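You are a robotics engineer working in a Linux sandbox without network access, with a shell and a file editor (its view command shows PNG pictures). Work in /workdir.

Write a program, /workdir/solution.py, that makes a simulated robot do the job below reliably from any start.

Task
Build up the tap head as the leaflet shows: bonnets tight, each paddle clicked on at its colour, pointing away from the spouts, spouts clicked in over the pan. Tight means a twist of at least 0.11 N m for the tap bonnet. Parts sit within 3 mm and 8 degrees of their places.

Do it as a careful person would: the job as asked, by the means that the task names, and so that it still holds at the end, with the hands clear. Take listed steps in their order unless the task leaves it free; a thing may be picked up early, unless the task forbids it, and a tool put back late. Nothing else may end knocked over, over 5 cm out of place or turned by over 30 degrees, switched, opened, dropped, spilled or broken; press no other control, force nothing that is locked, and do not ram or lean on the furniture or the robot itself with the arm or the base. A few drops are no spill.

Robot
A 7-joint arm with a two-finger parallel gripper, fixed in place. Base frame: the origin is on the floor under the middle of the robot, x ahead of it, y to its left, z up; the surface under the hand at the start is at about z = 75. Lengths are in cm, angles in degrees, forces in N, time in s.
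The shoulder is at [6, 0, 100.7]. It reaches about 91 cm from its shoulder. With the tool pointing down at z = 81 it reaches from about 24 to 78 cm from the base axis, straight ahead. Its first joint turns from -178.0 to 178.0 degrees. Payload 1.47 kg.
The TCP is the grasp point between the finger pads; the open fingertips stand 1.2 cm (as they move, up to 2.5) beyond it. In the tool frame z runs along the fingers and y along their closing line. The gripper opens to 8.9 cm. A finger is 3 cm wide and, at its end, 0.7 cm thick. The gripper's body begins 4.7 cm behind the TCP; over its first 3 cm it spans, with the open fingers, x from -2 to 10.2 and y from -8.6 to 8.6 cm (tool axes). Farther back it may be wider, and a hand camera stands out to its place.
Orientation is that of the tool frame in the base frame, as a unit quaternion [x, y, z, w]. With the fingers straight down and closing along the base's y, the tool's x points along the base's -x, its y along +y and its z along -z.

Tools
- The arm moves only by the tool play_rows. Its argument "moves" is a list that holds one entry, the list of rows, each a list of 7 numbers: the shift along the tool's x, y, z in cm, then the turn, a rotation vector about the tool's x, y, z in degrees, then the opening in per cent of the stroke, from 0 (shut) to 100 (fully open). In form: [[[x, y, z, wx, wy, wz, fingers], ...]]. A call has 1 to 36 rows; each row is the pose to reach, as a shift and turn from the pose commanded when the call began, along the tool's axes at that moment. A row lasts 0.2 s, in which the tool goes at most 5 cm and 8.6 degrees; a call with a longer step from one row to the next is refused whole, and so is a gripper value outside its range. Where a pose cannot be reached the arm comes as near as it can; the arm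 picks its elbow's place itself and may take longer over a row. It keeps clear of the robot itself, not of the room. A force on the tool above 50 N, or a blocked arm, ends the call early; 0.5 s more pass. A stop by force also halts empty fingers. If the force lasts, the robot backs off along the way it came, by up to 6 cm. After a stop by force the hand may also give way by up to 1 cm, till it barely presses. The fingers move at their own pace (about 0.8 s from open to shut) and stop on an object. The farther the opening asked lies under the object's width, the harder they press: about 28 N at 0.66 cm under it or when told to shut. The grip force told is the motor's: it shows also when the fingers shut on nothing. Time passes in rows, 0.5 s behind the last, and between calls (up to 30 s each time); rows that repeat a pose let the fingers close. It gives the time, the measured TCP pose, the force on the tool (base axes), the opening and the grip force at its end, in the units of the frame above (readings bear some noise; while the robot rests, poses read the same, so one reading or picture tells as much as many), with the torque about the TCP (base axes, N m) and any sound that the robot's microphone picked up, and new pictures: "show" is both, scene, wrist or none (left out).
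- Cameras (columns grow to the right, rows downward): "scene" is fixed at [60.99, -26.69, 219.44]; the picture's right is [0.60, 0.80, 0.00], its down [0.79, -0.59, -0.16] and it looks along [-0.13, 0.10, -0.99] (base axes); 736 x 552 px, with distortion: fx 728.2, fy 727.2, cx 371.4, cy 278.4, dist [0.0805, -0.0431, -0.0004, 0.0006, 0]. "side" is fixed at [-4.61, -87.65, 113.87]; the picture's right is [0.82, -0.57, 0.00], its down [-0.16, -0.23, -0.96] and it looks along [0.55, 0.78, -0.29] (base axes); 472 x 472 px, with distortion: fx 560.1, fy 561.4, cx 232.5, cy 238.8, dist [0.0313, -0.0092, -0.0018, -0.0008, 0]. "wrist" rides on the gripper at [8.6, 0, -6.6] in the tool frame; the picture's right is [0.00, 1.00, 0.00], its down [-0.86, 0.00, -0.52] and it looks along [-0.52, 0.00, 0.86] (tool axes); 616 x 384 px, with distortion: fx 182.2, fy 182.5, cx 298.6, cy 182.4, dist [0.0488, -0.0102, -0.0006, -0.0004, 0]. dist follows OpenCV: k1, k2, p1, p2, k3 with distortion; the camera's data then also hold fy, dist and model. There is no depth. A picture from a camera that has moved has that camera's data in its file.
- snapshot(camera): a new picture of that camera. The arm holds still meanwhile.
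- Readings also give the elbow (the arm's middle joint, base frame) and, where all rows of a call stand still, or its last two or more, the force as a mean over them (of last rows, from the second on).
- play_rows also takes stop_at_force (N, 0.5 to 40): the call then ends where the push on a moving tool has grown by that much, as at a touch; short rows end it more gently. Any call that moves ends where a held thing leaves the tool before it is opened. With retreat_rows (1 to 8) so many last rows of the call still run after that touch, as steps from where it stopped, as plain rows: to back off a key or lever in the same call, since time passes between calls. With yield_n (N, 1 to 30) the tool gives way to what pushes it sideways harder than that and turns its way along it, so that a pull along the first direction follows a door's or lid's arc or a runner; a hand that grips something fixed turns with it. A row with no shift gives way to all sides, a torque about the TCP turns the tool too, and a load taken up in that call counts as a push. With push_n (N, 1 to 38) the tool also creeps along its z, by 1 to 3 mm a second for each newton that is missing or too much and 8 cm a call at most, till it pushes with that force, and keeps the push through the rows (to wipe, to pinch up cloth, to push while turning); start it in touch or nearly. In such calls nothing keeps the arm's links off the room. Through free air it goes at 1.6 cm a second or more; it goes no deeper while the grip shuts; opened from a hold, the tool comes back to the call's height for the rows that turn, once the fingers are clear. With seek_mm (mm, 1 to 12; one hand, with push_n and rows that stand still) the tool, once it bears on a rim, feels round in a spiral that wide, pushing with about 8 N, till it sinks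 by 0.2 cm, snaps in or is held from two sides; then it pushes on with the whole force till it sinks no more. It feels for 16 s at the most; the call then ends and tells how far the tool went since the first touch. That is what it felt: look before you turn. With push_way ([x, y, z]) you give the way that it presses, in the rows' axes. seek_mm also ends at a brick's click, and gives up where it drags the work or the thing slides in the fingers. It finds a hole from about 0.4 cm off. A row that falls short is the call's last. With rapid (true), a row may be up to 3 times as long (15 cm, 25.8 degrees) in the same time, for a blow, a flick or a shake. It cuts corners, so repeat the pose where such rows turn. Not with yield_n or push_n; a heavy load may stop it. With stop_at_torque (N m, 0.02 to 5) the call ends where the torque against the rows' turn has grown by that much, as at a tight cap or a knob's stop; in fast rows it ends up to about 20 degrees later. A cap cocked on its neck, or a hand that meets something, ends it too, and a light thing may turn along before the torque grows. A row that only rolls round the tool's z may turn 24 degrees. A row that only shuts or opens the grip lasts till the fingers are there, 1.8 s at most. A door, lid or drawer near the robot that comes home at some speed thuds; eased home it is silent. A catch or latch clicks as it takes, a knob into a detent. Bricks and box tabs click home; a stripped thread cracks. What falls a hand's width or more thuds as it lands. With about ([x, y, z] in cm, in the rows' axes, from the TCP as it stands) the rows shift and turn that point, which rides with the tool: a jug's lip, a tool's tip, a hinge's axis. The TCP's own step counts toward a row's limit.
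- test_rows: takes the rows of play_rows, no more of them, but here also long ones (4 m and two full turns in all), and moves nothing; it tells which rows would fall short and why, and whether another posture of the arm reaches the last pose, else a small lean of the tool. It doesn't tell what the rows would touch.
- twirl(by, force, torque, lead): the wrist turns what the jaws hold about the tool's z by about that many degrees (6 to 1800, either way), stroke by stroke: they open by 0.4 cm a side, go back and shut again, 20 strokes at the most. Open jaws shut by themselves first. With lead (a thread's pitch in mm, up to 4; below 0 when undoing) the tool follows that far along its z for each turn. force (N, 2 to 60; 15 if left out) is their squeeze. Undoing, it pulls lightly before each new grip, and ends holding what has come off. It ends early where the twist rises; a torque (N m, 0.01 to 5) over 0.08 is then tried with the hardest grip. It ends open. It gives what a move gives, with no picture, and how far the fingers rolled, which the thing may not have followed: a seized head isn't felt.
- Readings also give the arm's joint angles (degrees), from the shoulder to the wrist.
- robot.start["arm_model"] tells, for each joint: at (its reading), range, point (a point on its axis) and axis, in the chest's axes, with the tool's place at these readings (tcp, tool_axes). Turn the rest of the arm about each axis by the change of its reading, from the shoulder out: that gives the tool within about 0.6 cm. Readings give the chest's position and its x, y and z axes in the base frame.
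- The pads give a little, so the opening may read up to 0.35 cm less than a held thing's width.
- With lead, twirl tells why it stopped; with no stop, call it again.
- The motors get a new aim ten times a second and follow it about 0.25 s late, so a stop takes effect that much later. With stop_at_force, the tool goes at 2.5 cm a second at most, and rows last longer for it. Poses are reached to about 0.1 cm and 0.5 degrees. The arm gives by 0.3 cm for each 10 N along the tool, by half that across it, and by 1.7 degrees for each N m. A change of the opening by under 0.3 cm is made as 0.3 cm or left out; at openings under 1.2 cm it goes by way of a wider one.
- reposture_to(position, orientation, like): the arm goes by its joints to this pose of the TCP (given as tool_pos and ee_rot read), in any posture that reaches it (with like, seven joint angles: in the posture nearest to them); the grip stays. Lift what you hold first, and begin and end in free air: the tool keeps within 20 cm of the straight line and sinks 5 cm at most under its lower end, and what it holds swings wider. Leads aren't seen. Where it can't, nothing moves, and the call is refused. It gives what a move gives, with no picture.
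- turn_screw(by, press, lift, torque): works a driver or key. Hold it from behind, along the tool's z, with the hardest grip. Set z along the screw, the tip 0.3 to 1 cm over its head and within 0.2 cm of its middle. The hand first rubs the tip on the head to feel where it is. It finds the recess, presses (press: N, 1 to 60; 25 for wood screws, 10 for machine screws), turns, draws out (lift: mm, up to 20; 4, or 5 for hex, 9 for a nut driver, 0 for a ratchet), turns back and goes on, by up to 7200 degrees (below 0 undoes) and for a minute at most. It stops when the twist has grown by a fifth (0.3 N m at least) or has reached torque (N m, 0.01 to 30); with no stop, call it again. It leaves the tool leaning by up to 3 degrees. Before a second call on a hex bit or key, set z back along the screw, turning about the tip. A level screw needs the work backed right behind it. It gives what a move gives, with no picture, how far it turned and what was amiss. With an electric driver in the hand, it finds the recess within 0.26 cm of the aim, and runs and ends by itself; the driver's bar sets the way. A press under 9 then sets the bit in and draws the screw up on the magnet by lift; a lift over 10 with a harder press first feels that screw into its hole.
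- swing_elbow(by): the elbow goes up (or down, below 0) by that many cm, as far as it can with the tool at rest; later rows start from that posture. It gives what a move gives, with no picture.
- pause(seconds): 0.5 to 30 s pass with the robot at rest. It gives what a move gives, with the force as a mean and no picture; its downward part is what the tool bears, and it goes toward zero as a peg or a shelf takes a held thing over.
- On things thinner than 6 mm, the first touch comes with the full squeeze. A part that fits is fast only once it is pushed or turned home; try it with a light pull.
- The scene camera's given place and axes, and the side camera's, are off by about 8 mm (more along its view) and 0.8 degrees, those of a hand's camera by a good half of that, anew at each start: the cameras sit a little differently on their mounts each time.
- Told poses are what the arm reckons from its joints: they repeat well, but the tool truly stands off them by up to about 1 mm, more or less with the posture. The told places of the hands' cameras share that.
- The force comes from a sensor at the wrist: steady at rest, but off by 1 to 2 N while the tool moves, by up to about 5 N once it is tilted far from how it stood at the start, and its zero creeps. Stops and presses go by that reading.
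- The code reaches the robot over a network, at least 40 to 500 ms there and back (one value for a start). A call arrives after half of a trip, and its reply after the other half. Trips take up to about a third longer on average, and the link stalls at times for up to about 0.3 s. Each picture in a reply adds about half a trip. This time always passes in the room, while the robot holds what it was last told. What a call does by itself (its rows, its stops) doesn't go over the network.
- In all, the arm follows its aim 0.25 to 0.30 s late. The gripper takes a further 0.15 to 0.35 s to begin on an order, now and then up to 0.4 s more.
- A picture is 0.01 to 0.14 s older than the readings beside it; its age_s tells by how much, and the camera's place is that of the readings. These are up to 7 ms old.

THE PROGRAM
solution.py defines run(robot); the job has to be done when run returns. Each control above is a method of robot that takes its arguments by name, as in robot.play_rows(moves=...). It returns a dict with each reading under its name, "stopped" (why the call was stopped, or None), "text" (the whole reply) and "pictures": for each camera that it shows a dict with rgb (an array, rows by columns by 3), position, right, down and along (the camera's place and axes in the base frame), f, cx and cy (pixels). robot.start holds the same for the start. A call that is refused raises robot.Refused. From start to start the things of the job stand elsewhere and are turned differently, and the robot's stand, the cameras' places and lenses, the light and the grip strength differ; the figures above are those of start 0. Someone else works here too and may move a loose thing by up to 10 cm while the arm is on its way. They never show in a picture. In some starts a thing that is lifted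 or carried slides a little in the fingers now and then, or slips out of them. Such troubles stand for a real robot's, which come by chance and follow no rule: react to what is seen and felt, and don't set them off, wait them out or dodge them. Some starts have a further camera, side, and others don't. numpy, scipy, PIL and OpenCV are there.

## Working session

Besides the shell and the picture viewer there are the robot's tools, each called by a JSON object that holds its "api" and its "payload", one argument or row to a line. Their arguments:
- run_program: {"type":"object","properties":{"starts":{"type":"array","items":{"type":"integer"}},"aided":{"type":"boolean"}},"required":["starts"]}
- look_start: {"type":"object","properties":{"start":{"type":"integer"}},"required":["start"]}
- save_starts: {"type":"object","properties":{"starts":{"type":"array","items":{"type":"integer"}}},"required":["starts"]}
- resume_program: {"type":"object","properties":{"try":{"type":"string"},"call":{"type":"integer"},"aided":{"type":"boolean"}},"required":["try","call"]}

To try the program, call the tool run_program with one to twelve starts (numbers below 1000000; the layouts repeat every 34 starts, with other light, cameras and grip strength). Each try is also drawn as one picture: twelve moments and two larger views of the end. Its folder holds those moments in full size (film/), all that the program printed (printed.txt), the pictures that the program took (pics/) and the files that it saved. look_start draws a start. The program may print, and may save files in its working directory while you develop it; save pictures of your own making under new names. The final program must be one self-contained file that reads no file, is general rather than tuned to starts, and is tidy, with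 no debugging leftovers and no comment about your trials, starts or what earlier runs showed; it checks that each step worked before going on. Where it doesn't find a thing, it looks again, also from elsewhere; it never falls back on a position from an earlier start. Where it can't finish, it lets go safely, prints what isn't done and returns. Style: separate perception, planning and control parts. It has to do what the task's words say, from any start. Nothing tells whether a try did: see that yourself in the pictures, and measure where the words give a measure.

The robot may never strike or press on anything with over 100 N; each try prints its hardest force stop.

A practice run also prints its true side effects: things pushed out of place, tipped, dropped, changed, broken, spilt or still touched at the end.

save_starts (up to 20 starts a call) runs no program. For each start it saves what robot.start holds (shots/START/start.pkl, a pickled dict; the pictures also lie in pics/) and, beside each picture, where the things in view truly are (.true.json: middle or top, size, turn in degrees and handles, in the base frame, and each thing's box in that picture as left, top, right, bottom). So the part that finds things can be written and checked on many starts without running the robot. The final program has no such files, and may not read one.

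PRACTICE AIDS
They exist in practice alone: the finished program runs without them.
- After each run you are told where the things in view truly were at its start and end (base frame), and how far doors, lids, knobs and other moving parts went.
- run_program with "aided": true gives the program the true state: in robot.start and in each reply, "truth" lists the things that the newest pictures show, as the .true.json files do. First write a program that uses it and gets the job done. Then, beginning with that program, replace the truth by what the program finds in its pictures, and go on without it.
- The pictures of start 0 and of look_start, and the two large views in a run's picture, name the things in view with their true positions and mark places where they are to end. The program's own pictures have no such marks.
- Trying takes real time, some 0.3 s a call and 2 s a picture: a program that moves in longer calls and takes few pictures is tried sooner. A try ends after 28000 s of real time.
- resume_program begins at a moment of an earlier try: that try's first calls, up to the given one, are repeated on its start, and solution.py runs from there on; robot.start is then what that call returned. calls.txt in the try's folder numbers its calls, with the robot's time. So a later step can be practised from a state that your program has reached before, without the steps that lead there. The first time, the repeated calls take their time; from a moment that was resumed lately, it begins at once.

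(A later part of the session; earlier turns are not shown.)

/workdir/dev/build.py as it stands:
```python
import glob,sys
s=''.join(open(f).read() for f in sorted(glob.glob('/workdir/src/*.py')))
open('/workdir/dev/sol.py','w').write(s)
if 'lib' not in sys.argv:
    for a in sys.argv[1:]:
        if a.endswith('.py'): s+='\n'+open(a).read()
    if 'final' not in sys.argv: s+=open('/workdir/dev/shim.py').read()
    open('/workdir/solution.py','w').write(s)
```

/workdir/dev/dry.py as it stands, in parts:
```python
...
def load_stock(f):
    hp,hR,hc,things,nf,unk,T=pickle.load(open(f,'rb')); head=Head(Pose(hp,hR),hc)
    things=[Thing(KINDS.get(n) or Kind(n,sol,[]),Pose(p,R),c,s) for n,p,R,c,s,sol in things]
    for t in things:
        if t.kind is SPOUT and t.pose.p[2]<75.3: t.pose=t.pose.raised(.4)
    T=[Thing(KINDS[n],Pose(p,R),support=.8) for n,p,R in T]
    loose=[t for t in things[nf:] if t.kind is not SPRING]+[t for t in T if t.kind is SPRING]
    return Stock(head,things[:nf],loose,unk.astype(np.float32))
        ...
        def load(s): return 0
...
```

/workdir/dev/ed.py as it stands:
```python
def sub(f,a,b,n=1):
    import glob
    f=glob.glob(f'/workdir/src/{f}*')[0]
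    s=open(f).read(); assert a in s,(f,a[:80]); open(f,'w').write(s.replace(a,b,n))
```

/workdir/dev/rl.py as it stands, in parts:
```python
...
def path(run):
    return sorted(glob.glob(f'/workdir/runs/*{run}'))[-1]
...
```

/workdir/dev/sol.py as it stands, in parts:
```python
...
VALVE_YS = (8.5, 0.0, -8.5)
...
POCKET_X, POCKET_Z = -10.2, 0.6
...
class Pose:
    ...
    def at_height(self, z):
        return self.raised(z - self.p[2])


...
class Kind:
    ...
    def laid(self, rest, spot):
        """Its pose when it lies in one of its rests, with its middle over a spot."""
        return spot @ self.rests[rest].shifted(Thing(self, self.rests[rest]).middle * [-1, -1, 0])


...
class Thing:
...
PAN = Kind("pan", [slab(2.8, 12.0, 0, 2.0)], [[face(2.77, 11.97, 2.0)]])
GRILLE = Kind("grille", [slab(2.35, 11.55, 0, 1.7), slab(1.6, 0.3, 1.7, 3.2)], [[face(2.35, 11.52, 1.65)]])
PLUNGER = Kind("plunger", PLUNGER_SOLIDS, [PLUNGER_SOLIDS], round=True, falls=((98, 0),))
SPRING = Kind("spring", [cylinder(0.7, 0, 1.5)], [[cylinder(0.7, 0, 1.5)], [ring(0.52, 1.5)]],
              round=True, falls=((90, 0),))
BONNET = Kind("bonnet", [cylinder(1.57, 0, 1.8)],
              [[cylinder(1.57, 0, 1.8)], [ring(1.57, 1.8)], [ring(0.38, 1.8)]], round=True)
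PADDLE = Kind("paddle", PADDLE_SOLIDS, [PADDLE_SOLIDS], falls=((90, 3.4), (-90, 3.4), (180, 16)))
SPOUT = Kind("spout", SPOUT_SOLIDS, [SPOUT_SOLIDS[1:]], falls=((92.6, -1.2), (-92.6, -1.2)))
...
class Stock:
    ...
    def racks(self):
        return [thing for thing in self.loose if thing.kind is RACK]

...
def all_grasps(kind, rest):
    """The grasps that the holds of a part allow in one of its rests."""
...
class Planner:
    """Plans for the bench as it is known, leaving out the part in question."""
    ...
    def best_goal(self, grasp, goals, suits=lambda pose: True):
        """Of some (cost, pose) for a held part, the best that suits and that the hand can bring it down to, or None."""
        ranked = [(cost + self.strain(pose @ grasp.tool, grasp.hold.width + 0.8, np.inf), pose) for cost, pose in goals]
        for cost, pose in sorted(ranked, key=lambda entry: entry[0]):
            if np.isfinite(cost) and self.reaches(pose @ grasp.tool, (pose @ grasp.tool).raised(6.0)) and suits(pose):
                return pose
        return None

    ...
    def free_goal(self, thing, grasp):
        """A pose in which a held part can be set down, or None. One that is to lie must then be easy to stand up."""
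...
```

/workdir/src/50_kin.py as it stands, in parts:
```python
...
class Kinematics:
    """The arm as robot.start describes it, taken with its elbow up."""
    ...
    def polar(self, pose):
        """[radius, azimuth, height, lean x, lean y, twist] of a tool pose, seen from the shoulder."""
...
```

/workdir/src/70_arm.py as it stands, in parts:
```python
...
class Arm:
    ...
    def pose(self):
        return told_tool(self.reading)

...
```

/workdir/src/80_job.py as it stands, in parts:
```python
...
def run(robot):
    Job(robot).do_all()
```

```bash
cd /workdir && cat > /tmp/e.py <<'E'
from ed import sub
sub('80','found.support > self.LEAST_SUPPORT[part.kind]:','found.support > 0.92 * self.LEAST_SUPPORT[part.kind]:')
E
dev/py /tmp/e.py; python dev/build.py lib; cat > /tmp/s.py <<'E'
from dry import *
from multiprocessing import Pool
def one(f):
    st=load_stock(f); run=os.path.basename(f)[6:-6]; kin=Kinematics(load(run)[0][2]); sp=st.head.spot
    st.loose=[t for t in st.loose if t.kind not in (PAN,GRILLE,PLUNGER,SPRING,BONNET,PADDLE)]
    st.fixed+=[Thing(PAN,sp(POCKET_X,0,.6)),Thing(GRILLE,sp(POCKET_X,0,1))]+[Thing(k,sp(0,y,z)) for y in VALVE_YS for k,z in((BONNET,6),(PADDLE,7.8))]
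    out=''
    for y in VALVE_YS:
        s=max([t for t in st.loose if t.kind is SPOUT],key=st.promise); st.loose.remove(s); P=Planner(kin,st)
        for rest in (1,2):
            g=all_grasps(SPOUT,rest)[0]; t=Thing(SPOUT,SPOUT.laid(rest,s.pose.at_height(75)))
            out+='R' if P.free_goal(t,g) else '-'
            out+='S' if P.best_goal(g,[(0,sp(-4,y,2.7))]) else '-'
            g=[g for g in all_grasps(SPOUT,rest) if g.hold.width==1.6][0]
            out+='L' if P.free_goal(t,g) else '-'; out+=' '
        st.fixed.append(Thing(SPOUT,sp(-4,y,2.7))); out+='| '
    return f"L{int(run.split('t')[-1])%34} r{kin.polar(st.racks[0].pose)[0]:.0f} {out}"
if __name__=='__main__':
    cv2.setNumThreads(1)
    fs={int(f.split('start')[1].split('_')[0])%34:f for f in sorted(glob.glob('/tmp/stock_*_0.pkl'))}
    for r in Pool(2).imap(one,[fs[k] for k in sorted(fs)]): print(r,flush=True)
E
time dev/py /tmp/s.py
```

```text
L0 r54 RSL RSL | R-L RSL | R-L RSL | 
L1 r48 RSL RSL | R-L RSL | R-L RSL | 
L2 r45 RSL RSL | R-L RSL | R-L RSL | 
L3 r46 RSL RSL | R-L RSL | R-L RSL | 
L4 r49 RSL RSL | R-L RSL | R-L RSL | 
L5 r53 RSL RSL | R-L RSL | R-L RSL | 
L6 r57 -SL -SL | R-L RSL | R-L RSL | 
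L7 r49 RSL RSL | R-L RSL | R-L RSL | 
L8 r57 RSL RSL | R-L RSL | R-L RSL | 
L9 r46 RSL RSL | R-L RSL | R-L RSL | 
L10 r47 RSL RSL | R-L RSL | R-L RSL | 
L11 r43 RSL RSL | R-L RSL | R-L RSL | 
L12 r47 RSL RSL | R-L RSL | R-L RSL | 
L13 r62 RSL RSL | R-L RSL | R-L RSL | 
L14 r43 RSL RSL | R-L RSL | R-L RSL | 
L15 r52 RSL RSL | R-L RSL | R-L RSL | 
L16 r36 RSL RSL | R-L RSL | R-L RSL | 
L17 r61 RSL RSL | R-L RSL | R-L RSL | 
L18 r48 RSL RSL | R-L RSL | R-L RSL | 
L19 r47 RSL RSL | R-L RSL | R-L RSL | 
L20 r48 RSL RSL | R-L RSL | R-L RSL | 
L21 r43 RSL RSL | R-L RSL | R-L RSL | 
L22 r48 RSL RSL | R-L RSL | R-L RSL | 
L23 r50 RSL RSL | R-L RSL | R-L RSL | 
L24 r52 RSL RSL | R-L RSL | R-L RSL | 
L25 r56 RSL RSL | R-L RSL | R-L RSL | 
L26 r57 RSL RSL | R-L RSL | R-L RSL | 
L27 r45 RSL RSL | R-L RSL | R-L RSL | 
L28 r53 RSL RSL | R-L RSL | R-L RSL | 
L29 r54 RSL RSL | R-L RSL | R-L RSL | 
L32 r53 RSL RSL | R-L RSL | R-L RSL | 
L33 r51 RSL RSL | R-L RSL | R-L RSL | 
real	0m17.136s
user	0m31.043s
sys	0m1.226s
```

```bash
cd /workdir && ls && ls src dev && wc -l src/*
```

```text
dev
pics
runs
shots
solution.py
src
start0
v
dev:
aid.py
ba0.py
base.py
build.py
calls.py
cam.py
carry.py
drop.py
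dry.py
ed.py
exp.py
inhand.py
inject.py
meas.py
only.py
pairs.py
py
resume.py
resume.txt
rl.py
sheet.py
shim.py
show.py
sol.py
spdata.py
springs.py
springviews.py
src_ctx5
src_ctx7
src_ctx8
src_ctx9
surveys.py
traces.py
why.py
x0.npy

src:
00_head.py
05_kinds.py
10_view.py
20_taphead.py
25_fit.py
27_spring.py
30_bench.py
33_stray.py
35_check.py
50_kin.py
55_plan.py
70_arm.py
80_job.py
   146 src/00_head.py
   124 src/05_kinds.py
   161 src/10_view.py
   134 src/20_taphead.py
   115 src/25_fit.py
    67 src/27_spring.py
   424 src/30_bench.py
   108 src/33_stray.py
    69 src/35_check.py
   115 src/50_kin.py
   339 src/55_plan.py
   175 src/70_arm.py
   644 src/80_job.py
  2621 total
## context 7 (from 20:45 27 Dec): run 023 (12 starts run in parallel, 15 min; 2 were killed hard early, probably memory -> keep <=8 starts per call). Spout can end 5-6 deg off (turns in grip) -> comb it.
dev/resume.py: `python dev/build.py dev/resume.py [dev/exp.py]` + dev/resume.txt ("run step-name-substring") to resume a try with reconstructed Job state.
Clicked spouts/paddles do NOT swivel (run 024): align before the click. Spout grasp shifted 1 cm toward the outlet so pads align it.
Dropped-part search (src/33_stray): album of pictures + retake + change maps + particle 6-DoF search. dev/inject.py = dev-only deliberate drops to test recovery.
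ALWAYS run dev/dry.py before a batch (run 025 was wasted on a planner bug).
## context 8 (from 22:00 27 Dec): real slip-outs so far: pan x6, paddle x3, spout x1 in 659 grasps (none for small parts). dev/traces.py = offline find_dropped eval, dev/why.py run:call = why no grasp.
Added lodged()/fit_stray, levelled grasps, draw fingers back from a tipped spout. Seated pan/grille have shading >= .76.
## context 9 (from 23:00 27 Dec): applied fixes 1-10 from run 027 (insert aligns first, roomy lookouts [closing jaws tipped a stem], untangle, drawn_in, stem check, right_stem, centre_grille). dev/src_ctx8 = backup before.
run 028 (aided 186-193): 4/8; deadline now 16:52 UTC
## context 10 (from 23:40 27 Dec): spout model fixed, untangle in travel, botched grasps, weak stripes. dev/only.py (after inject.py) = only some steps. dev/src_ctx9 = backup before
```

```bash
cd /workdir && cat src/80_job.py
```

```text
# =============================================================================
# Control: looking round
# =============================================================================

class Scout:
    """Moves the hand camera about to find the tap head and all that lies round it."""
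    SHIFTS = ((0, 0), (-4, 8), (3, -8), (-7, -4), (6, 4))       # each survey looks from other places than the last

    def __init__(self, arm):
        self.arm, self.kin, self.rig = arm, arm.kinematics, arm.rig
        self.head = None
        self.close_views = []
        self.shifts = cycle(self.SHIFTS)

    def viewpoint(self, camera_place, pitch):
        """A reachable tool pose that has the hand camera at a place, or as near it as can be."""
        outward = unit((camera_place - self.kin.shoulder) * [1, 1, 0])
        for shift in (0, -3, 3, -6, 6, -10, 10, -15, 15, -20, 20, -26, -34):
            for lean in (pitch, pitch - 12, pitch + 12, pitch - 24):
                R = tool_axes(heading(outward) + 180, lean)
                pose = Pose(camera_place + shift * outward - R @ self.rig.mount.p, R)
                if self.kin.polar(pose)[0] > 27 and self.kin.reaches(pose):
                    return pose
        raise Trouble("no pose to look from")

    def locate_head(self):
        self.head = find_head(self.arm.look(), self.kin.shoulder)
        facing = heading((self.head.pose if self.head else self.arm.pose).p - self.kin.shoulder)
        self.arm.reposture(self.kin.aloft(42.0, facing))
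        for azimuth in (facing, 0, 40, -40, 80, -80, 20, -20, 60, -60):
            if self.head and self.calibrate():
                return self.head
            place = self.kin.shoulder + about_z(azimuth)[:, 0] * 50
            self.arm.fly(self.viewpoint(np.r_[place[:2], BENCH_Z + 36], 25), BENCH_Z + 26)
            self.head = find_head(self.arm.look(), self.kin.shoulder)
        raise Trouble("the tap head was not found")

    def calibrate(self):
        """Looks at the head from all round, which fixes its place and the camera's mount."""
        views = []
        for yaw, pitch, distance in ((180, 20, 24), (60, 0, 21), (100, 25, 19), (140, -15, 22), (180, 0, 19),
                                     (220, -15, 22), (260, 25, 19), (300, 0, 21)):
            R = tool_axes(self.head.pose.yaw + yaw, pitch)
            camera = self.head.pose.at([-4.0, -1.4, DECK_Z]) - distance * (R @ self.rig.mount.R[:, 2])
            pose = Pose(camera - R @ self.rig.mount.p, R)
            if not self.kin.reaches(pose):
                continue
            self.arm.fly(pose, BENCH_Z + (14 if views else 26))
            views.append(self.arm.look())
            if len(views) == 1:
                self.head = find_head(views[0], self.kin.shoulder)
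                if not self.head:
                    return False
        if len(views) < 5 or calibrate(views, self.head, self.rig) > 0.6:
            return False
        learn_colours(views, self.head, self.rig)
        self.close_views = views
        return True

    def survey(self):
        """Pictures of the whole station; the first time, those of the calibration come with them."""
        views, self.close_views = self.close_views, []
        side = 1 if self.head.pose.local(self.arm.aim.p)[1] > 0 else -1
        dx, dy = next(self.shifts)
        self.arm.grip = FULL_OPENING
        for x, pitch, ys in ((min(3 + dx, 4), 25, (42, 21, 0, -21, -42)), (-16 + dx, 10, (-42, -21, 0, 21, 42))):
            for y in ys:
                self.arm.untangle()
                camera = self.head.pose.at([x, side * np.clip(y + dy, -45, 45), 27])
                self.arm.fly(self.viewpoint(camera, pitch), BENCH_Z + 17)
                views.append(self.arm.look())
        return views


# =============================================================================
# Control: taking, inserting and setting down
# =============================================================================

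class Handler:
    """Takes parts from the bench and brings them to where they go."""
    LEAST_SUPPORT = {PAN: 0.3, GRILLE: 0.25, PLUNGER: 0.28, SPRING: 0.16, BONNET: 0.36, PADDLE: 0.48, SPOUT: 0.26}

    def __init__(self, arm, stock):
        self.arm, self.kin, self.stock = arm, arm.kinematics, stock
        self.part = self.grasp = None
        self.vain_looks = []                     # where the camera was when a part did not show
        self.retaken = []                        # the album's views that have been taken again

    def planner(self, without=None):
        return Planner(self.kin, self.stock, without)

    def holding(self):
        return self.part is not None and self.arm.gripping

    def travel(self, goal, opening=None):
        """Goes to a pose. Jaws that are to be narrower there close before, those to be wider open after."""
        load = [skin(replace(self.part, pose=self.grasp.tool.inverse()).solids, 1.5)] if self.part else []
        if opening and opening < self.arm.grip:
            self.arm.set_grip(opening)
        self.arm.untangle()
        self.arm.follow(self.planner().route(self.arm.aim, goal, self.arm.wrist, self.arm.opening, load))
        if opening and opening > self.arm.grip:
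            self.arm.set_grip(opening)

    def look_down(self, points, height, axes=None):
        """A picture from some height right over some points."""
        axes = tool_axes(heading(points.mean(0) - self.kin.shoulder) + 180, 15) if axes is None else axes
        self.travel(self.planner().lookout(points, height, axes, self.arm.rig.mount, self.vain_looks), FULL_OPENING)
        view = self.arm.look()
        self.stock.remember([view])
        return view

    def look_at(self, thing, axes=None):
        """A close picture of a thing from above; a long one lies across it."""
        if thing.kind in (PAN, GRILLE):
            away = abs(wrap(thing.pose.yaw - heading(thing.pose.p - self.kin.shoulder))) < 90
            axes = tool_axes(thing.pose.yaw + 180 * away, 15)
        corners = np.vstack(thing.solids)
        points = box(*zip(corners.min(0)[:2], corners.max(0)[:2]), (thing.top,)) if thing.kind.round else corners
        return self.look_down(points, thing.top + 12 - points[:, 2].mean(), axes)

    def search_springs(self, area, half_x, half_y):
        """The springs on a patch round a pose, by a close look."""
        return self.stock.check_springs(self.look_down(area.at(face(half_x, half_y, 1.5)), 13), area, half_x, half_y)

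    def trace(self, part):
        """Looks for a dropped part by taking earlier pictures of the place again."""
        views, changes = [], []
        for old, things in self.stock.pictures_of(part, self.retaken, self.planner().roomy):
            self.retaken.append(old)
            with suppress(Trouble):
                self.travel(old.tool, FULL_OPENING)
                views.append(self.arm.look())
                changes.append(change_map(old, views[-1], BENCH_Z + 2, self.stock.changes_since(things)))
        found = find_dropped(part, views, changes, self.stock.things) if len(views) > 1 else None
        DEV_dump(self, part, views, changes, found)  # DEV
        part.searches += 1
        if found and found.support > 0.92 * self.LEAST_SUPPORT[part.kind]:
            self.stock.missing.remove(part)
            self.stock.loose.append(replace(found, searches=0))

    def confirm(self, thing, views, shift):
        before = thing.pose
        support = self.stock.refit(thing, views, shift)
        print("  seen", thing.name, round(support, 2), (thing.pose.p - before.p).round(2)[:2], thing.pose.p.round(2))  # DEV
        if support < self.LEAST_SUPPORT[thing.kind]:
            self.stock.doubt(thing)
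            self.vain_looks.append(views[-1].told.p)
            raise Trouble(f"the {thing.name} is not where it was")

    def inspect(self, thing):
        """Makes sure of a loose part and its pose by a close look. Gives the picture."""
        grasp = next(self.planner(thing).grasps(thing), None)
        view = self.look_at(thing, grasp and grasp.on(thing.pose).R)
        self.confirm(thing, [view], 0.8)
        return view

    def take(self, thing, grasp, first_view):
        self.travel(hover_over(thing, grasp.on(thing.pose)), grasp.opening)
        self.confirm(thing, [first_view, self.arm.look()], 0.3)
        racked = thing.kind is SPOUT and thing.upright
        bare_load = self.arm.load() if racked else None
        pose = grasp.on(thing.pose)
        try:
            self.close_in(thing, pose)
            self.grip(thing, grasp.hold)
        except Trouble:
            self.stock.doubt(thing)
            self.stock.botched.append((grasp.hold, pose))
            raise
        self.stock.loose.remove(thing)
        self.part, self.grasp = replace(thing, taken_after=len(self.stock.album), witnesses=[]), grasp
        if racked:
            self.draw_from_rack(pose @ grasp.tool.inverse(), bare_load)
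        else:
            self.arm.move(self.arm.aim.raised(2.0), 0.7)
        self.arm.move(self.arm.aim.raised(3.5))

    def close_in(self, thing, pose):
        """Lowers the open jaws round a part; where they meet something, a little to either side."""
        for aside in (0.0, 0.25, -0.25):
            goal = pose @ Pose.flat(0, aside, 0)
            if aside:
                self.arm.move(self.arm.aim.raised(0.8))
                self.arm.move(goal.at_height(self.arm.aim.p[2]))
            if not self.arm.feel(goal, 0.3, 4.0) or self.short_of(goal) < (0.55 if thing.witnesses else 0.25):
                return
            print("  met", round(self.short_of(goal), 2))  # DEV
        raise Trouble(f"the fingers met something beside the {thing.name}")

    def grip(self, thing, hold):
        self.arm.set_grip(hold.width - hold.squeeze)
        if self.arm.gripping and self.arm.reading["grip_force"] < 12:
            self.arm.set_grip(self.arm.grip - 0.6)
        print("  took", thing.name, thing.rest, HOLDS[thing.kind][thing.rest].index(hold), self.arm.opening, self.arm.reading["grip_force"], self.kin.polar(self.arm.aim).round())  # DEV
        if not self.arm.gripping or abs(self.arm.opening - hold.width + 0.15) > 0.5 \
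                or thing.kind is PAN and support_of(thing, self.arm.look()) < 0.2:
            raise Trouble(f"the {thing.name} was not gripped well")

    def draw_from_rack(self, spout, bare_load):
        """Stands the gripped spout straight in its hole, so that it does not bind, and draws it out."""
        straight = Pose.flat(*(spout.at(0.65 * UP) - 0.65 * UP), spout.yaw) @ self.grasp.tool
        self.arm.move(straight)
        self.arm.spiral_in(straight, 0.1)
        self.arm.move(straight.raised(2.4), 0.3)
        load = self.arm.load() - bare_load
        print("  load", round(load, 2))  # DEV
        if load > 0.95:
            self.arm.feel(straight)
            self.stock.loose.append(self.part)
            self.let_go()
            raise Trouble("the rack came up with the spout")

    def carry(self, pose, height):
        """Brings the held part to some height over a pose. Gives the tool's pose for when it is there."""
        seat = pose @ self.grasp.tool
        self.travel(seat.raised(height))
        self.arm.look()
        if not self.holding():
            raise Trouble(f"the {self.part.name} slipped from the fingers")
        return seat

    def short_of(self, seat):
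        return self.arm.pose.p[2] - seat.p[2]

    def insert(self, seat, snug, loose, beyond=0.8):
        """Lowers the held part to its seat, and feels round for the way in where it meets a rim.

        It is in when it gets within `snug` of the seat. As it may have slid along the pads, it is also in when it
        gets within `loose` and no deeper, and the way in is also sought a little to either side.
        """
        above, along_pads = seat.at_height(self.arm.aim.p[2]), unit(np.cross(seat.R[:, 1], UP))
        for aside in (0.0, 0.55, -0.55):
            self.arm.move(self.arm.aim.at_height(above.p[2]), 1.0)
            self.arm.move(above.shifted(aside * along_pads))
            for _ in range(3):
                touched = self.arm.feel(self.arm.aim.at_height(seat.p[2] - beyond))
                before = self.short_of(seat)
                print("  down", touched, round(before, 2))  # DEV
                if before > snug and self.holding():
                    self.arm.press(5, seek_mm=4)
                    print("  seek", (self.arm.pose.p - seat.p).round(2), str(self.arm.reading["stopped"])[:70])  # DEV
                if not self.holding():
                    raise Trouble(f"the {self.part.name} slipped from the fingers")
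                stuck = before - self.short_of(seat) < 0.15
                if self.short_of(seat) < (loose if stuck else snug):
                    return
                if stuck:
                    break
        raise Trouble(f"the {self.part.name} does not go in")

    def nip(self, pose, opening, closed, height=4.0):
        """Comes down round something that stays where it is, and closes the jaws on it."""
        self.travel(pose.raised(height), opening)
        self.arm.look()
        self.arm.move(pose.raised(height))
        self.arm.feel(pose, 0.3, 4.0)
        self.arm.set_grip(closed)

    def let_go(self, gap=0.8):
        """Opens the jaws a little and rises till the hand is clear; a finger in a spout's arch is drawn out first."""
        hooked = self.part and self.part.kind is SPOUT and abs(self.grasp.tool.R[0, 1]) > 0.5
        self.arm.set_grip(self.arm.opening + gap)
        self.part = self.grasp = None
        if hooked:
            self.arm.move(self.arm.aim @ Pose.flat(0, 0, -3.0), 1.0)
        self.rise()

    def rise(self):
        planner, path = self.planner(), []
        for height in range(1, 17):
            pose = self.arm.aim.raised(height)
            path += line(path[-1] if path else self.arm.aim, self.kin.drawn_in(pose) if height > 5 else pose)
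            if height > 2 and planner.roomy(path[-1]) and planner.reaches(path[-1], roll=np.inf):
                break
        with suppress(Trouble if self.arm.tangled else ()):
            self.arm.follow(path, 2.1)

    def set_down(self, pose):
        """Puts the held part on the bench, or a spout in the rack. Gives it as it should then lie."""
        seat = self.carry(pose, 3.0)
        thing = replace(self.part, pose=pose, support=1.0)
        if thing.kind is SPOUT and thing.upright:
            self.insert(seat, 0.4, 0.95)
            thing.pose = pose @ SPOUT_LEAN
        else:
            self.arm.feel(seat.raised(-0.8), 0.15, 2.5)
            thing = thing.settled(BENCH_Z)
        self.stock.loose.append(thing)
        self.let_go()
        if thing.kind is SPOUT and not thing.upright:
            thing.witnesses = [self.look_at(thing)]
            near = [Pose.flat(*(thing.middle + [x, y, 0]), yaw) @ thing.pose.shifted(-thing.middle)
                    for x, y, yaw in product((-1.2, 0, 1.2), (-1.2, 0, 1.2), (-15, 0, 15))]
            thing.pose = settle(SPOUT, near, thing.witnesses, 0.7, 9.0).pose
< truncated lines 296-338 >
...     self.look_round()

    def look_round(self):
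        self.stock.update(self.scout.survey())

    def choose(self, part):
        """The likeliest of the loose things that may serve as a part."""
        things = [thing for thing in self.stock.loose if thing.kind is part.kind and thing.colour == part.colour
                  and self.stock.beyond_tape(thing.pose) < 4 + 2 * self.failures]
        if part.kind is SPRING and all(self.stock.doubts(thing) for thing in things):
            things = self.comb_for_springs() or things
        if not things:
            raise Trouble(f"no {part.name} is in sight")
        return max(things, key=self.stock.promise)

    def comb_for_springs(self):
        """Close looks all over the station, till one shows a spring."""
        for row, x in enumerate((-12, -21, -3, 6)):
            for y in range(-40, 41, 10):
                with suppress(Trouble):
                    springs = self.hands.search_springs(self.head.spot(x, y * (-1) ** row, 0), 4.5, 5.0)
                    if springs := [spring for spring in springs if not self.stock.doubts(spring)]:
                        return springs
        return []

    def fetch(self, part, place, height):
        """Holds a part at some height over a place; one that lies awkwardly is first set down elsewhere."""
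        thing = self.choose(part)
        for _ in range(6):
            view = self.hands.inspect(thing)
            plan = self.hands.planner(thing).to_place(thing, place)
            if plan:
                self.hands.take(thing, plan[0], view)
                return self.hands.carry(plan[1], height)
            may_topple = not thing.upright and part.kind in (PLUNGER, PADDLE)
            thing = self.hands.move_aside(thing, view)
            if may_topple:
                self.look_round()
                thing = self.choose(part)
        raise Trouble(f"no grasp fits the {part.name}")

    def clear_pocket(self):
        """Sets the springs that lie where the pan goes out on the bench."""
        for y in (9.0, 4.5, 0.0, -4.5, -9.0):
            area = self.head.spot(POCKET_X, y, POCKET_Z)
            for _ in range(4):
                springs = [spring for spring in self.hands.search_springs(area, 3.6, 4.8)
                           if (np.abs(self.head.pose.local(spring.middle)[:2] - [POCKET_X, 0]) < [4.3, 13.4]).all()]
                if not springs:
                    break
                spring = max(springs, key=self.stock.promise)
                self.hands.move_aside(spring, self.hands.inspect(spring))

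    # ---- fitting ----

    def in_place(self, part):
        """Whether a close look shows a part at its place. A grille that rides on the pan's rim is noted as loose."""
        seen = fitted_part(part, self.hands.look_at(part))
        if seen and part.kind is GRILLE and seen.support < 0.7:
            self.stock.loose = [thing for thing in self.stock.loose if thing.kind is not GRILLE] + [seen]
            return False
        return seen is not None

    def fit(self, part, bring_home):
        """Has a part brought home, unless it has got there in a failed try, and checks that it is."""
        self.stock.missing = [thing for thing in self.stock.missing if thing.kind is part.kind]
        if self.failures and self.in_place(part):
            self.stock.loose = [thing for thing in self.stock.loose if np.linalg.norm(thing.middle - part.middle) > 1.2]
            self.stock.forget_near(part, 5.0)
            self.stock.fixed.append(part)
            return
        bring_home(part)
        part.taken_after = self.hands.part.taken_after
        self.stock.fixed.append(part)
        try:
            self.hands.let_go(0.35 if part.kind is PAN else 0.9)
            if not self.in_place(part):
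                raise Trouble(f"the {part.name} does not show at its place")
        except Trouble:
            self.stock.fixed.remove(part)
            self.stock.missing.append(replace(part))
            raise

    def clear_round(self, part, reach):
        """Sets aside what lies loose at a part's place."""
        for thing in [thing for thing in self.stock.loose
                      if thing.kind in HOLDS and np.linalg.norm(thing.middle - part.middle) < reach]:
            self.hands.move_aside(thing, self.hands.inspect(thing))

    def seat_pan(self, part):
        if self.failures > 1:
            self.clear_round(part, 6.0)
            self.clear_pocket()
        off_the_block = -0.08 * part.pose.R[:, 0]
        seat = self.fetch(part, part.pose.shifted(off_the_block), 4.5)
        self.hands.insert(seat, 0.15, 0.9)
        self.arm.spiral_in(seat.shifted(-off_the_block).at_height(self.arm.aim.p[2] + 0.05), 0.0)

    def seat_grille(self, part):
        """The last circling also brings the pan to the middle of its play."""
        seat = self.fetch(part, part.pose, 3.5)
        self.hands.insert(seat, 0.15, 0.9)
        self.arm.spiral_in(seat.at_height(self.arm.aim.p[2] + 0.05), 0.25)

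    def centre_grille(self, grille):
        """Slides the grille by its tab to the middle of its play, if it lies off that."""
        tab = pinch(180, 0, 0, 1.9, 0.6)
        for allowed in (0.19, 0.22, 0.25, 0.28):
            seen = fitted_part(grille, self.hands.look_at(grille))
            if not seen:
                raise Trouble("the grille does not show in the pan")
            if np.linalg.norm(seen.pose.p - grille.pose.p) < allowed:
                return
            self.hands.nip(Pose(seen.pose.p, grille.pose.R) @ tab, 2.2, 0.0)
            self.arm.spiral_in(grille.pose @ tab, 0.0)
            self.hands.let_go()
        raise Trouble("the grille does not stay in the middle of the pan")

    def seat_plunger(self, part):
        self.hands.insert(self.fetch(part, part.pose, 4.0), 0.3, 1.0)

    def right_stem(self, plunger):
        """Sees that a plunger stands straight in its valve; jaws that close on its stem from two sides right it."""
        outward = heading(plunger.pose.p - self.arm.kinematics.shoulder)
        for yaw in (180, 270, 225, 135):
            if stem_stands(plunger, self.hands.look_at(plunger)):
                return
            self.hands.nip(Pose.flat(*plunger.pose.p, outward) @ pinch(yaw, 0, 0, 3.2, 0.6), 4.4, 0.3)
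            self.hands.let_go()
        raise Trouble("the plunger does not stand straight")

    def seat_spring(self, part):
        """It is let go with its foot in the valve's neck, and sinks the rest of the way."""
        self.clear_round(part, 3.0)
        self.right_stem(plunger_under(part))
        self.hands.insert(self.fetch(part, part.pose.raised(0.65), 4.0), 0.2, 0.9, beyond=0.2)

    def seat_bonnet(self, part):
        self.hands.insert(self.fetch(part, part.pose, 3.8), 0.3, 0.75)

    def seat_paddle(self, part):
        self.hands.insert(self.fetch(part, part.pose, 2.6), 0.3, 0.85)

    def seat_spout(self, part):
        seat = self.fetch(part, part.pose, 2.6)
        self.arm.sounds.clear()
        self.hands.insert(seat, 0.5, 0.95, beyond=0.6)
        self.click(part, (19, 26))

    def click(self, part, forces):
        """Presses down, harder if need be, till a part is heard to snap home."""
        for force in forces:
            self.arm.press(force, rows=12, yield_n=2)
            print("  pressed", self.arm.sounds, self.arm.pose.local(part.pose.p).round(2), self.arm.reading["ft_force"])  # DEV
            self.arm.ease_off()
            print("  eased", self.arm.pose.local(part.pose.p).round(2), self.arm.reading["ft_force"])  # DEV
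            if any("snap" in sound or "click" in sound for sound in self.arm.sounds):
                return self.clicked.append(part)
        raise Trouble(f"the {part.name} did not click home")

    def feel_top(self, top, opening):
        """Sets the fingertips down on a spot. Gives how much higher they met something."""
        pose = top @ pinch(180, 0, 0, 0.0, opening)
        self.hands.travel(pose.raised(3.2), max(opening, 1.4))
        if not opening:
            self.arm.set_grip(0.0)
        self.arm.feel(pose.raised(-0.6))
        print("  top", round(self.hands.short_of(pose), 2))  # DEV
        return self.hands.short_of(pose)

    def grip_bonnet(self, grip):
        self.hands.nip(grip, 4.4, 2.4)
        if not self.arm.gripping or self.hands.short_of(grip) > 0.5:
            raise Trouble("the bonnet could not be gripped")

    def tighten(self, bonnet):
        """Starts the bonnet on its thread under a push, screws it down till it is tight, and feels that it is down."""
        home = bonnet.pose.raised(THREAD_END_Z - THREAD_START_Z)
        grip = Pose.flat(*bonnet.pose.p) @ pinch(heading(home.p - self.arm.kinematics.shoulder) + 270, 0, 0, 0.4, 3.14)
        self.grip_bonnet(grip)
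        if self.failures:                        # it may have dropped past the start of its thread
            self.arm.feel(grip.raised(2.0), 0.3, 4.0)
            self.arm.feel(grip)
            self.hands.let_go(1.2)
            self.grip_bonnet(grip)
        self.arm.press(5)
        turned = self.arm.roll(200, 12, push_n=5, stop_at_torque=0.12)
        print("  rolled", round(turned), self.arm.reading["stopped"], (self.arm.pose.p - grip.p).round(2))  # DEV
        for _ in range(4):
            turned += self.arm.twirl(1400 - turned, THREAD_LEAD_MM, torque=0.2)
            print("  twirled", round(turned), self.arm.reading["stopped"], (self.arm.pose.p - grip.p).round(2))  # DEV
            if self.arm.reading["stopped"] or turned > 1300:
                break
        if "twist" not in str(self.arm.reading["stopped"]):
            raise Trouble("the bonnet did not get tight")
        tight = self.arm.aim
        self.hands.rise()
        if self.feel_top(home.raised(1.8), 1.4) > 0.3:
            self.hands.rise()
            self.hands.travel(tight.raised(4.0), 4.4)
            self.arm.feel(tight, 0.4, 4.0)
            self.arm.twirl(-turned - 60, -THREAD_LEAD_MM, torque=0.4)
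            raise Trouble("the bonnet had bound on its thread")
        self.hands.rise()
        bonnet.pose = home

    def point_paddle(self, paddle):
        """Sees that a paddle, still loose on its stem, points straight back; closing jaws bring its lever round."""
        for _ in range(3):
            seen = fitted_part(paddle, self.hands.look_at(paddle))
            if not seen:
                raise Trouble(f"the {paddle.name} does not show on its stem")
            if abs(wrap(seen.pose.yaw - paddle.pose.yaw)) < 3.5:
                return
            lever = paddle.pose @ Pose.flat(3.2, 0, 0) @ pinch(180, 0, 0, 0.0, 1.6)
            self.hands.nip(lever, 5.6, 1.7)
            self.hands.let_go()
        raise Trouble(f"the {paddle.name} does not point away from the spouts")

    def click_spout(self, spout):
        """For a spout that slid from the fingers in its socket; any other was clicked in as it was brought."""
        if spout in self.clicked:
            return
        grasp = all_grasps(SPOUT, 0)[0]
        self.hands.nip(grasp.on(spout.pose), grasp.opening, 0.0, 8.0)
        self.arm.sounds.clear()
        self.click(spout, (19, 26))
        self.hands.let_go()

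    def click_paddle(self, paddle):
        if paddle in self.clicked:
            return
        self.point_paddle(paddle)
        if abs(self.feel_top(paddle.pose.raised(1.9), 0.0)) > 0.5:
            raise Trouble(f"the {paddle.name} is not down on its stem")
        self.arm.sounds.clear()
        self.click(paddle, (32, 37))
        self.hands.rise()

    # ---- the steps, and what to do when one fails ----

    def steps(self):
        """The leaflet's steps in their order, as (what, how)."""
        def fitting(part, bring_home, where=""):
            return f"fitting the {part.name}{where}", partial(self.fit, part, bring_home)

        spot = self.head.spot
        valves = [(y, colour, f" of the {colour} valve") for y, colour in zip(VALVE_YS, self.head.colours)]
        pan, grille = Thing(PAN, spot(POCKET_X, 0, POCKET_Z)), Thing(GRILLE, spot(POCKET_X, 0, GRILLE_Z))
        steps = [("clearing the pocket", self.clear_pocket), fitting(pan, self.seat_pan),
                 fitting(grille, self.seat_grille), ("centring the grille", partial(self.centre_grille, grille))]
        steps += [fitting(Thing(PLUNGER, spot(0, y, PLUNGER_Z)), self.seat_plunger, where) for y, _, where in valves]
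        steps += [fitting(Thing(SPRING, spot(0, y, SPRING_Z)), self.seat_spring, where) for y, _, where in valves]
        for y, _, where in valves:
            bonnet = Thing(BONNET, spot(0, y, THREAD_START_Z))
            steps += [fitting(bonnet, self.seat_bonnet, where), (f"tightening the bonnet{where}", partial(self.tighten, bonnet))]
        for y, colour, _ in valves:
            paddle = Thing(PADDLE, spot(0, y, PADDLE_Z), colour)
            steps += [fitting(paddle, self.seat_paddle), (f"clicking the {paddle.name} on", partial(self.click_paddle, paddle))]
        for y, _, where in valves:
            spout = Thing(SPOUT, spot(SOCKET_X, y, SPOUT_Z))
            steps += [fitting(spout, self.seat_spout, where), (f"clicking the spout{where} in", partial(self.click_spout, spout))]
        return steps

    def persist(self, what, step):
        """Does a step; after each failure it frees the hand, looks round and tries again. True if it worked."""
        print(what)  # DEV
        for self.failures in range(self.TRIES):
            try:
                if self.failures:
                    self.hands.free_the_hand()
                    for part in list(self.stock.missing):
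                        self.hands.trace(part)
                    self.look_round()
                step()
                return True
            except Exception as trouble:
                print(f"While {what}: {trouble}")
                isinstance(trouble, Trouble) or print(__import__("traceback").format_exc())  # DEV
        return False

    def stand_clear(self):
        """Ends with an empty hand high over the bench."""
        for _ in range(3):
            with suppress(Trouble):
                if self.hands.part or self.arm.aim.p[2] < BENCH_Z + 14:
                    self.hands.free_the_hand()
                return self.hands.travel(self.arm.kinematics.drawn_in(self.arm.aim.at_height(BENCH_Z + 27)), FULL_OPENING)
        with suppress(Trouble):
            if self.hands.holding():
                self.arm.feel(self.arm.aim.at_height(BENCH_Z + 2.5), 0.4)
            self.hands.let_go()

    def do_all(self):
        try:
            self.begin()
        except Trouble as trouble:
            return print(f"Nothing is done: {trouble}.")
        left = self.steps()
        while left and self.persist(*left[0]):
            left.pop(0)
        self.stand_clear()
        print("Not done: " + "; ".join(what for what, _ in left) + "." if left else "The tap head is built up.")


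def run(robot):
    Job(robot).do_all()
```

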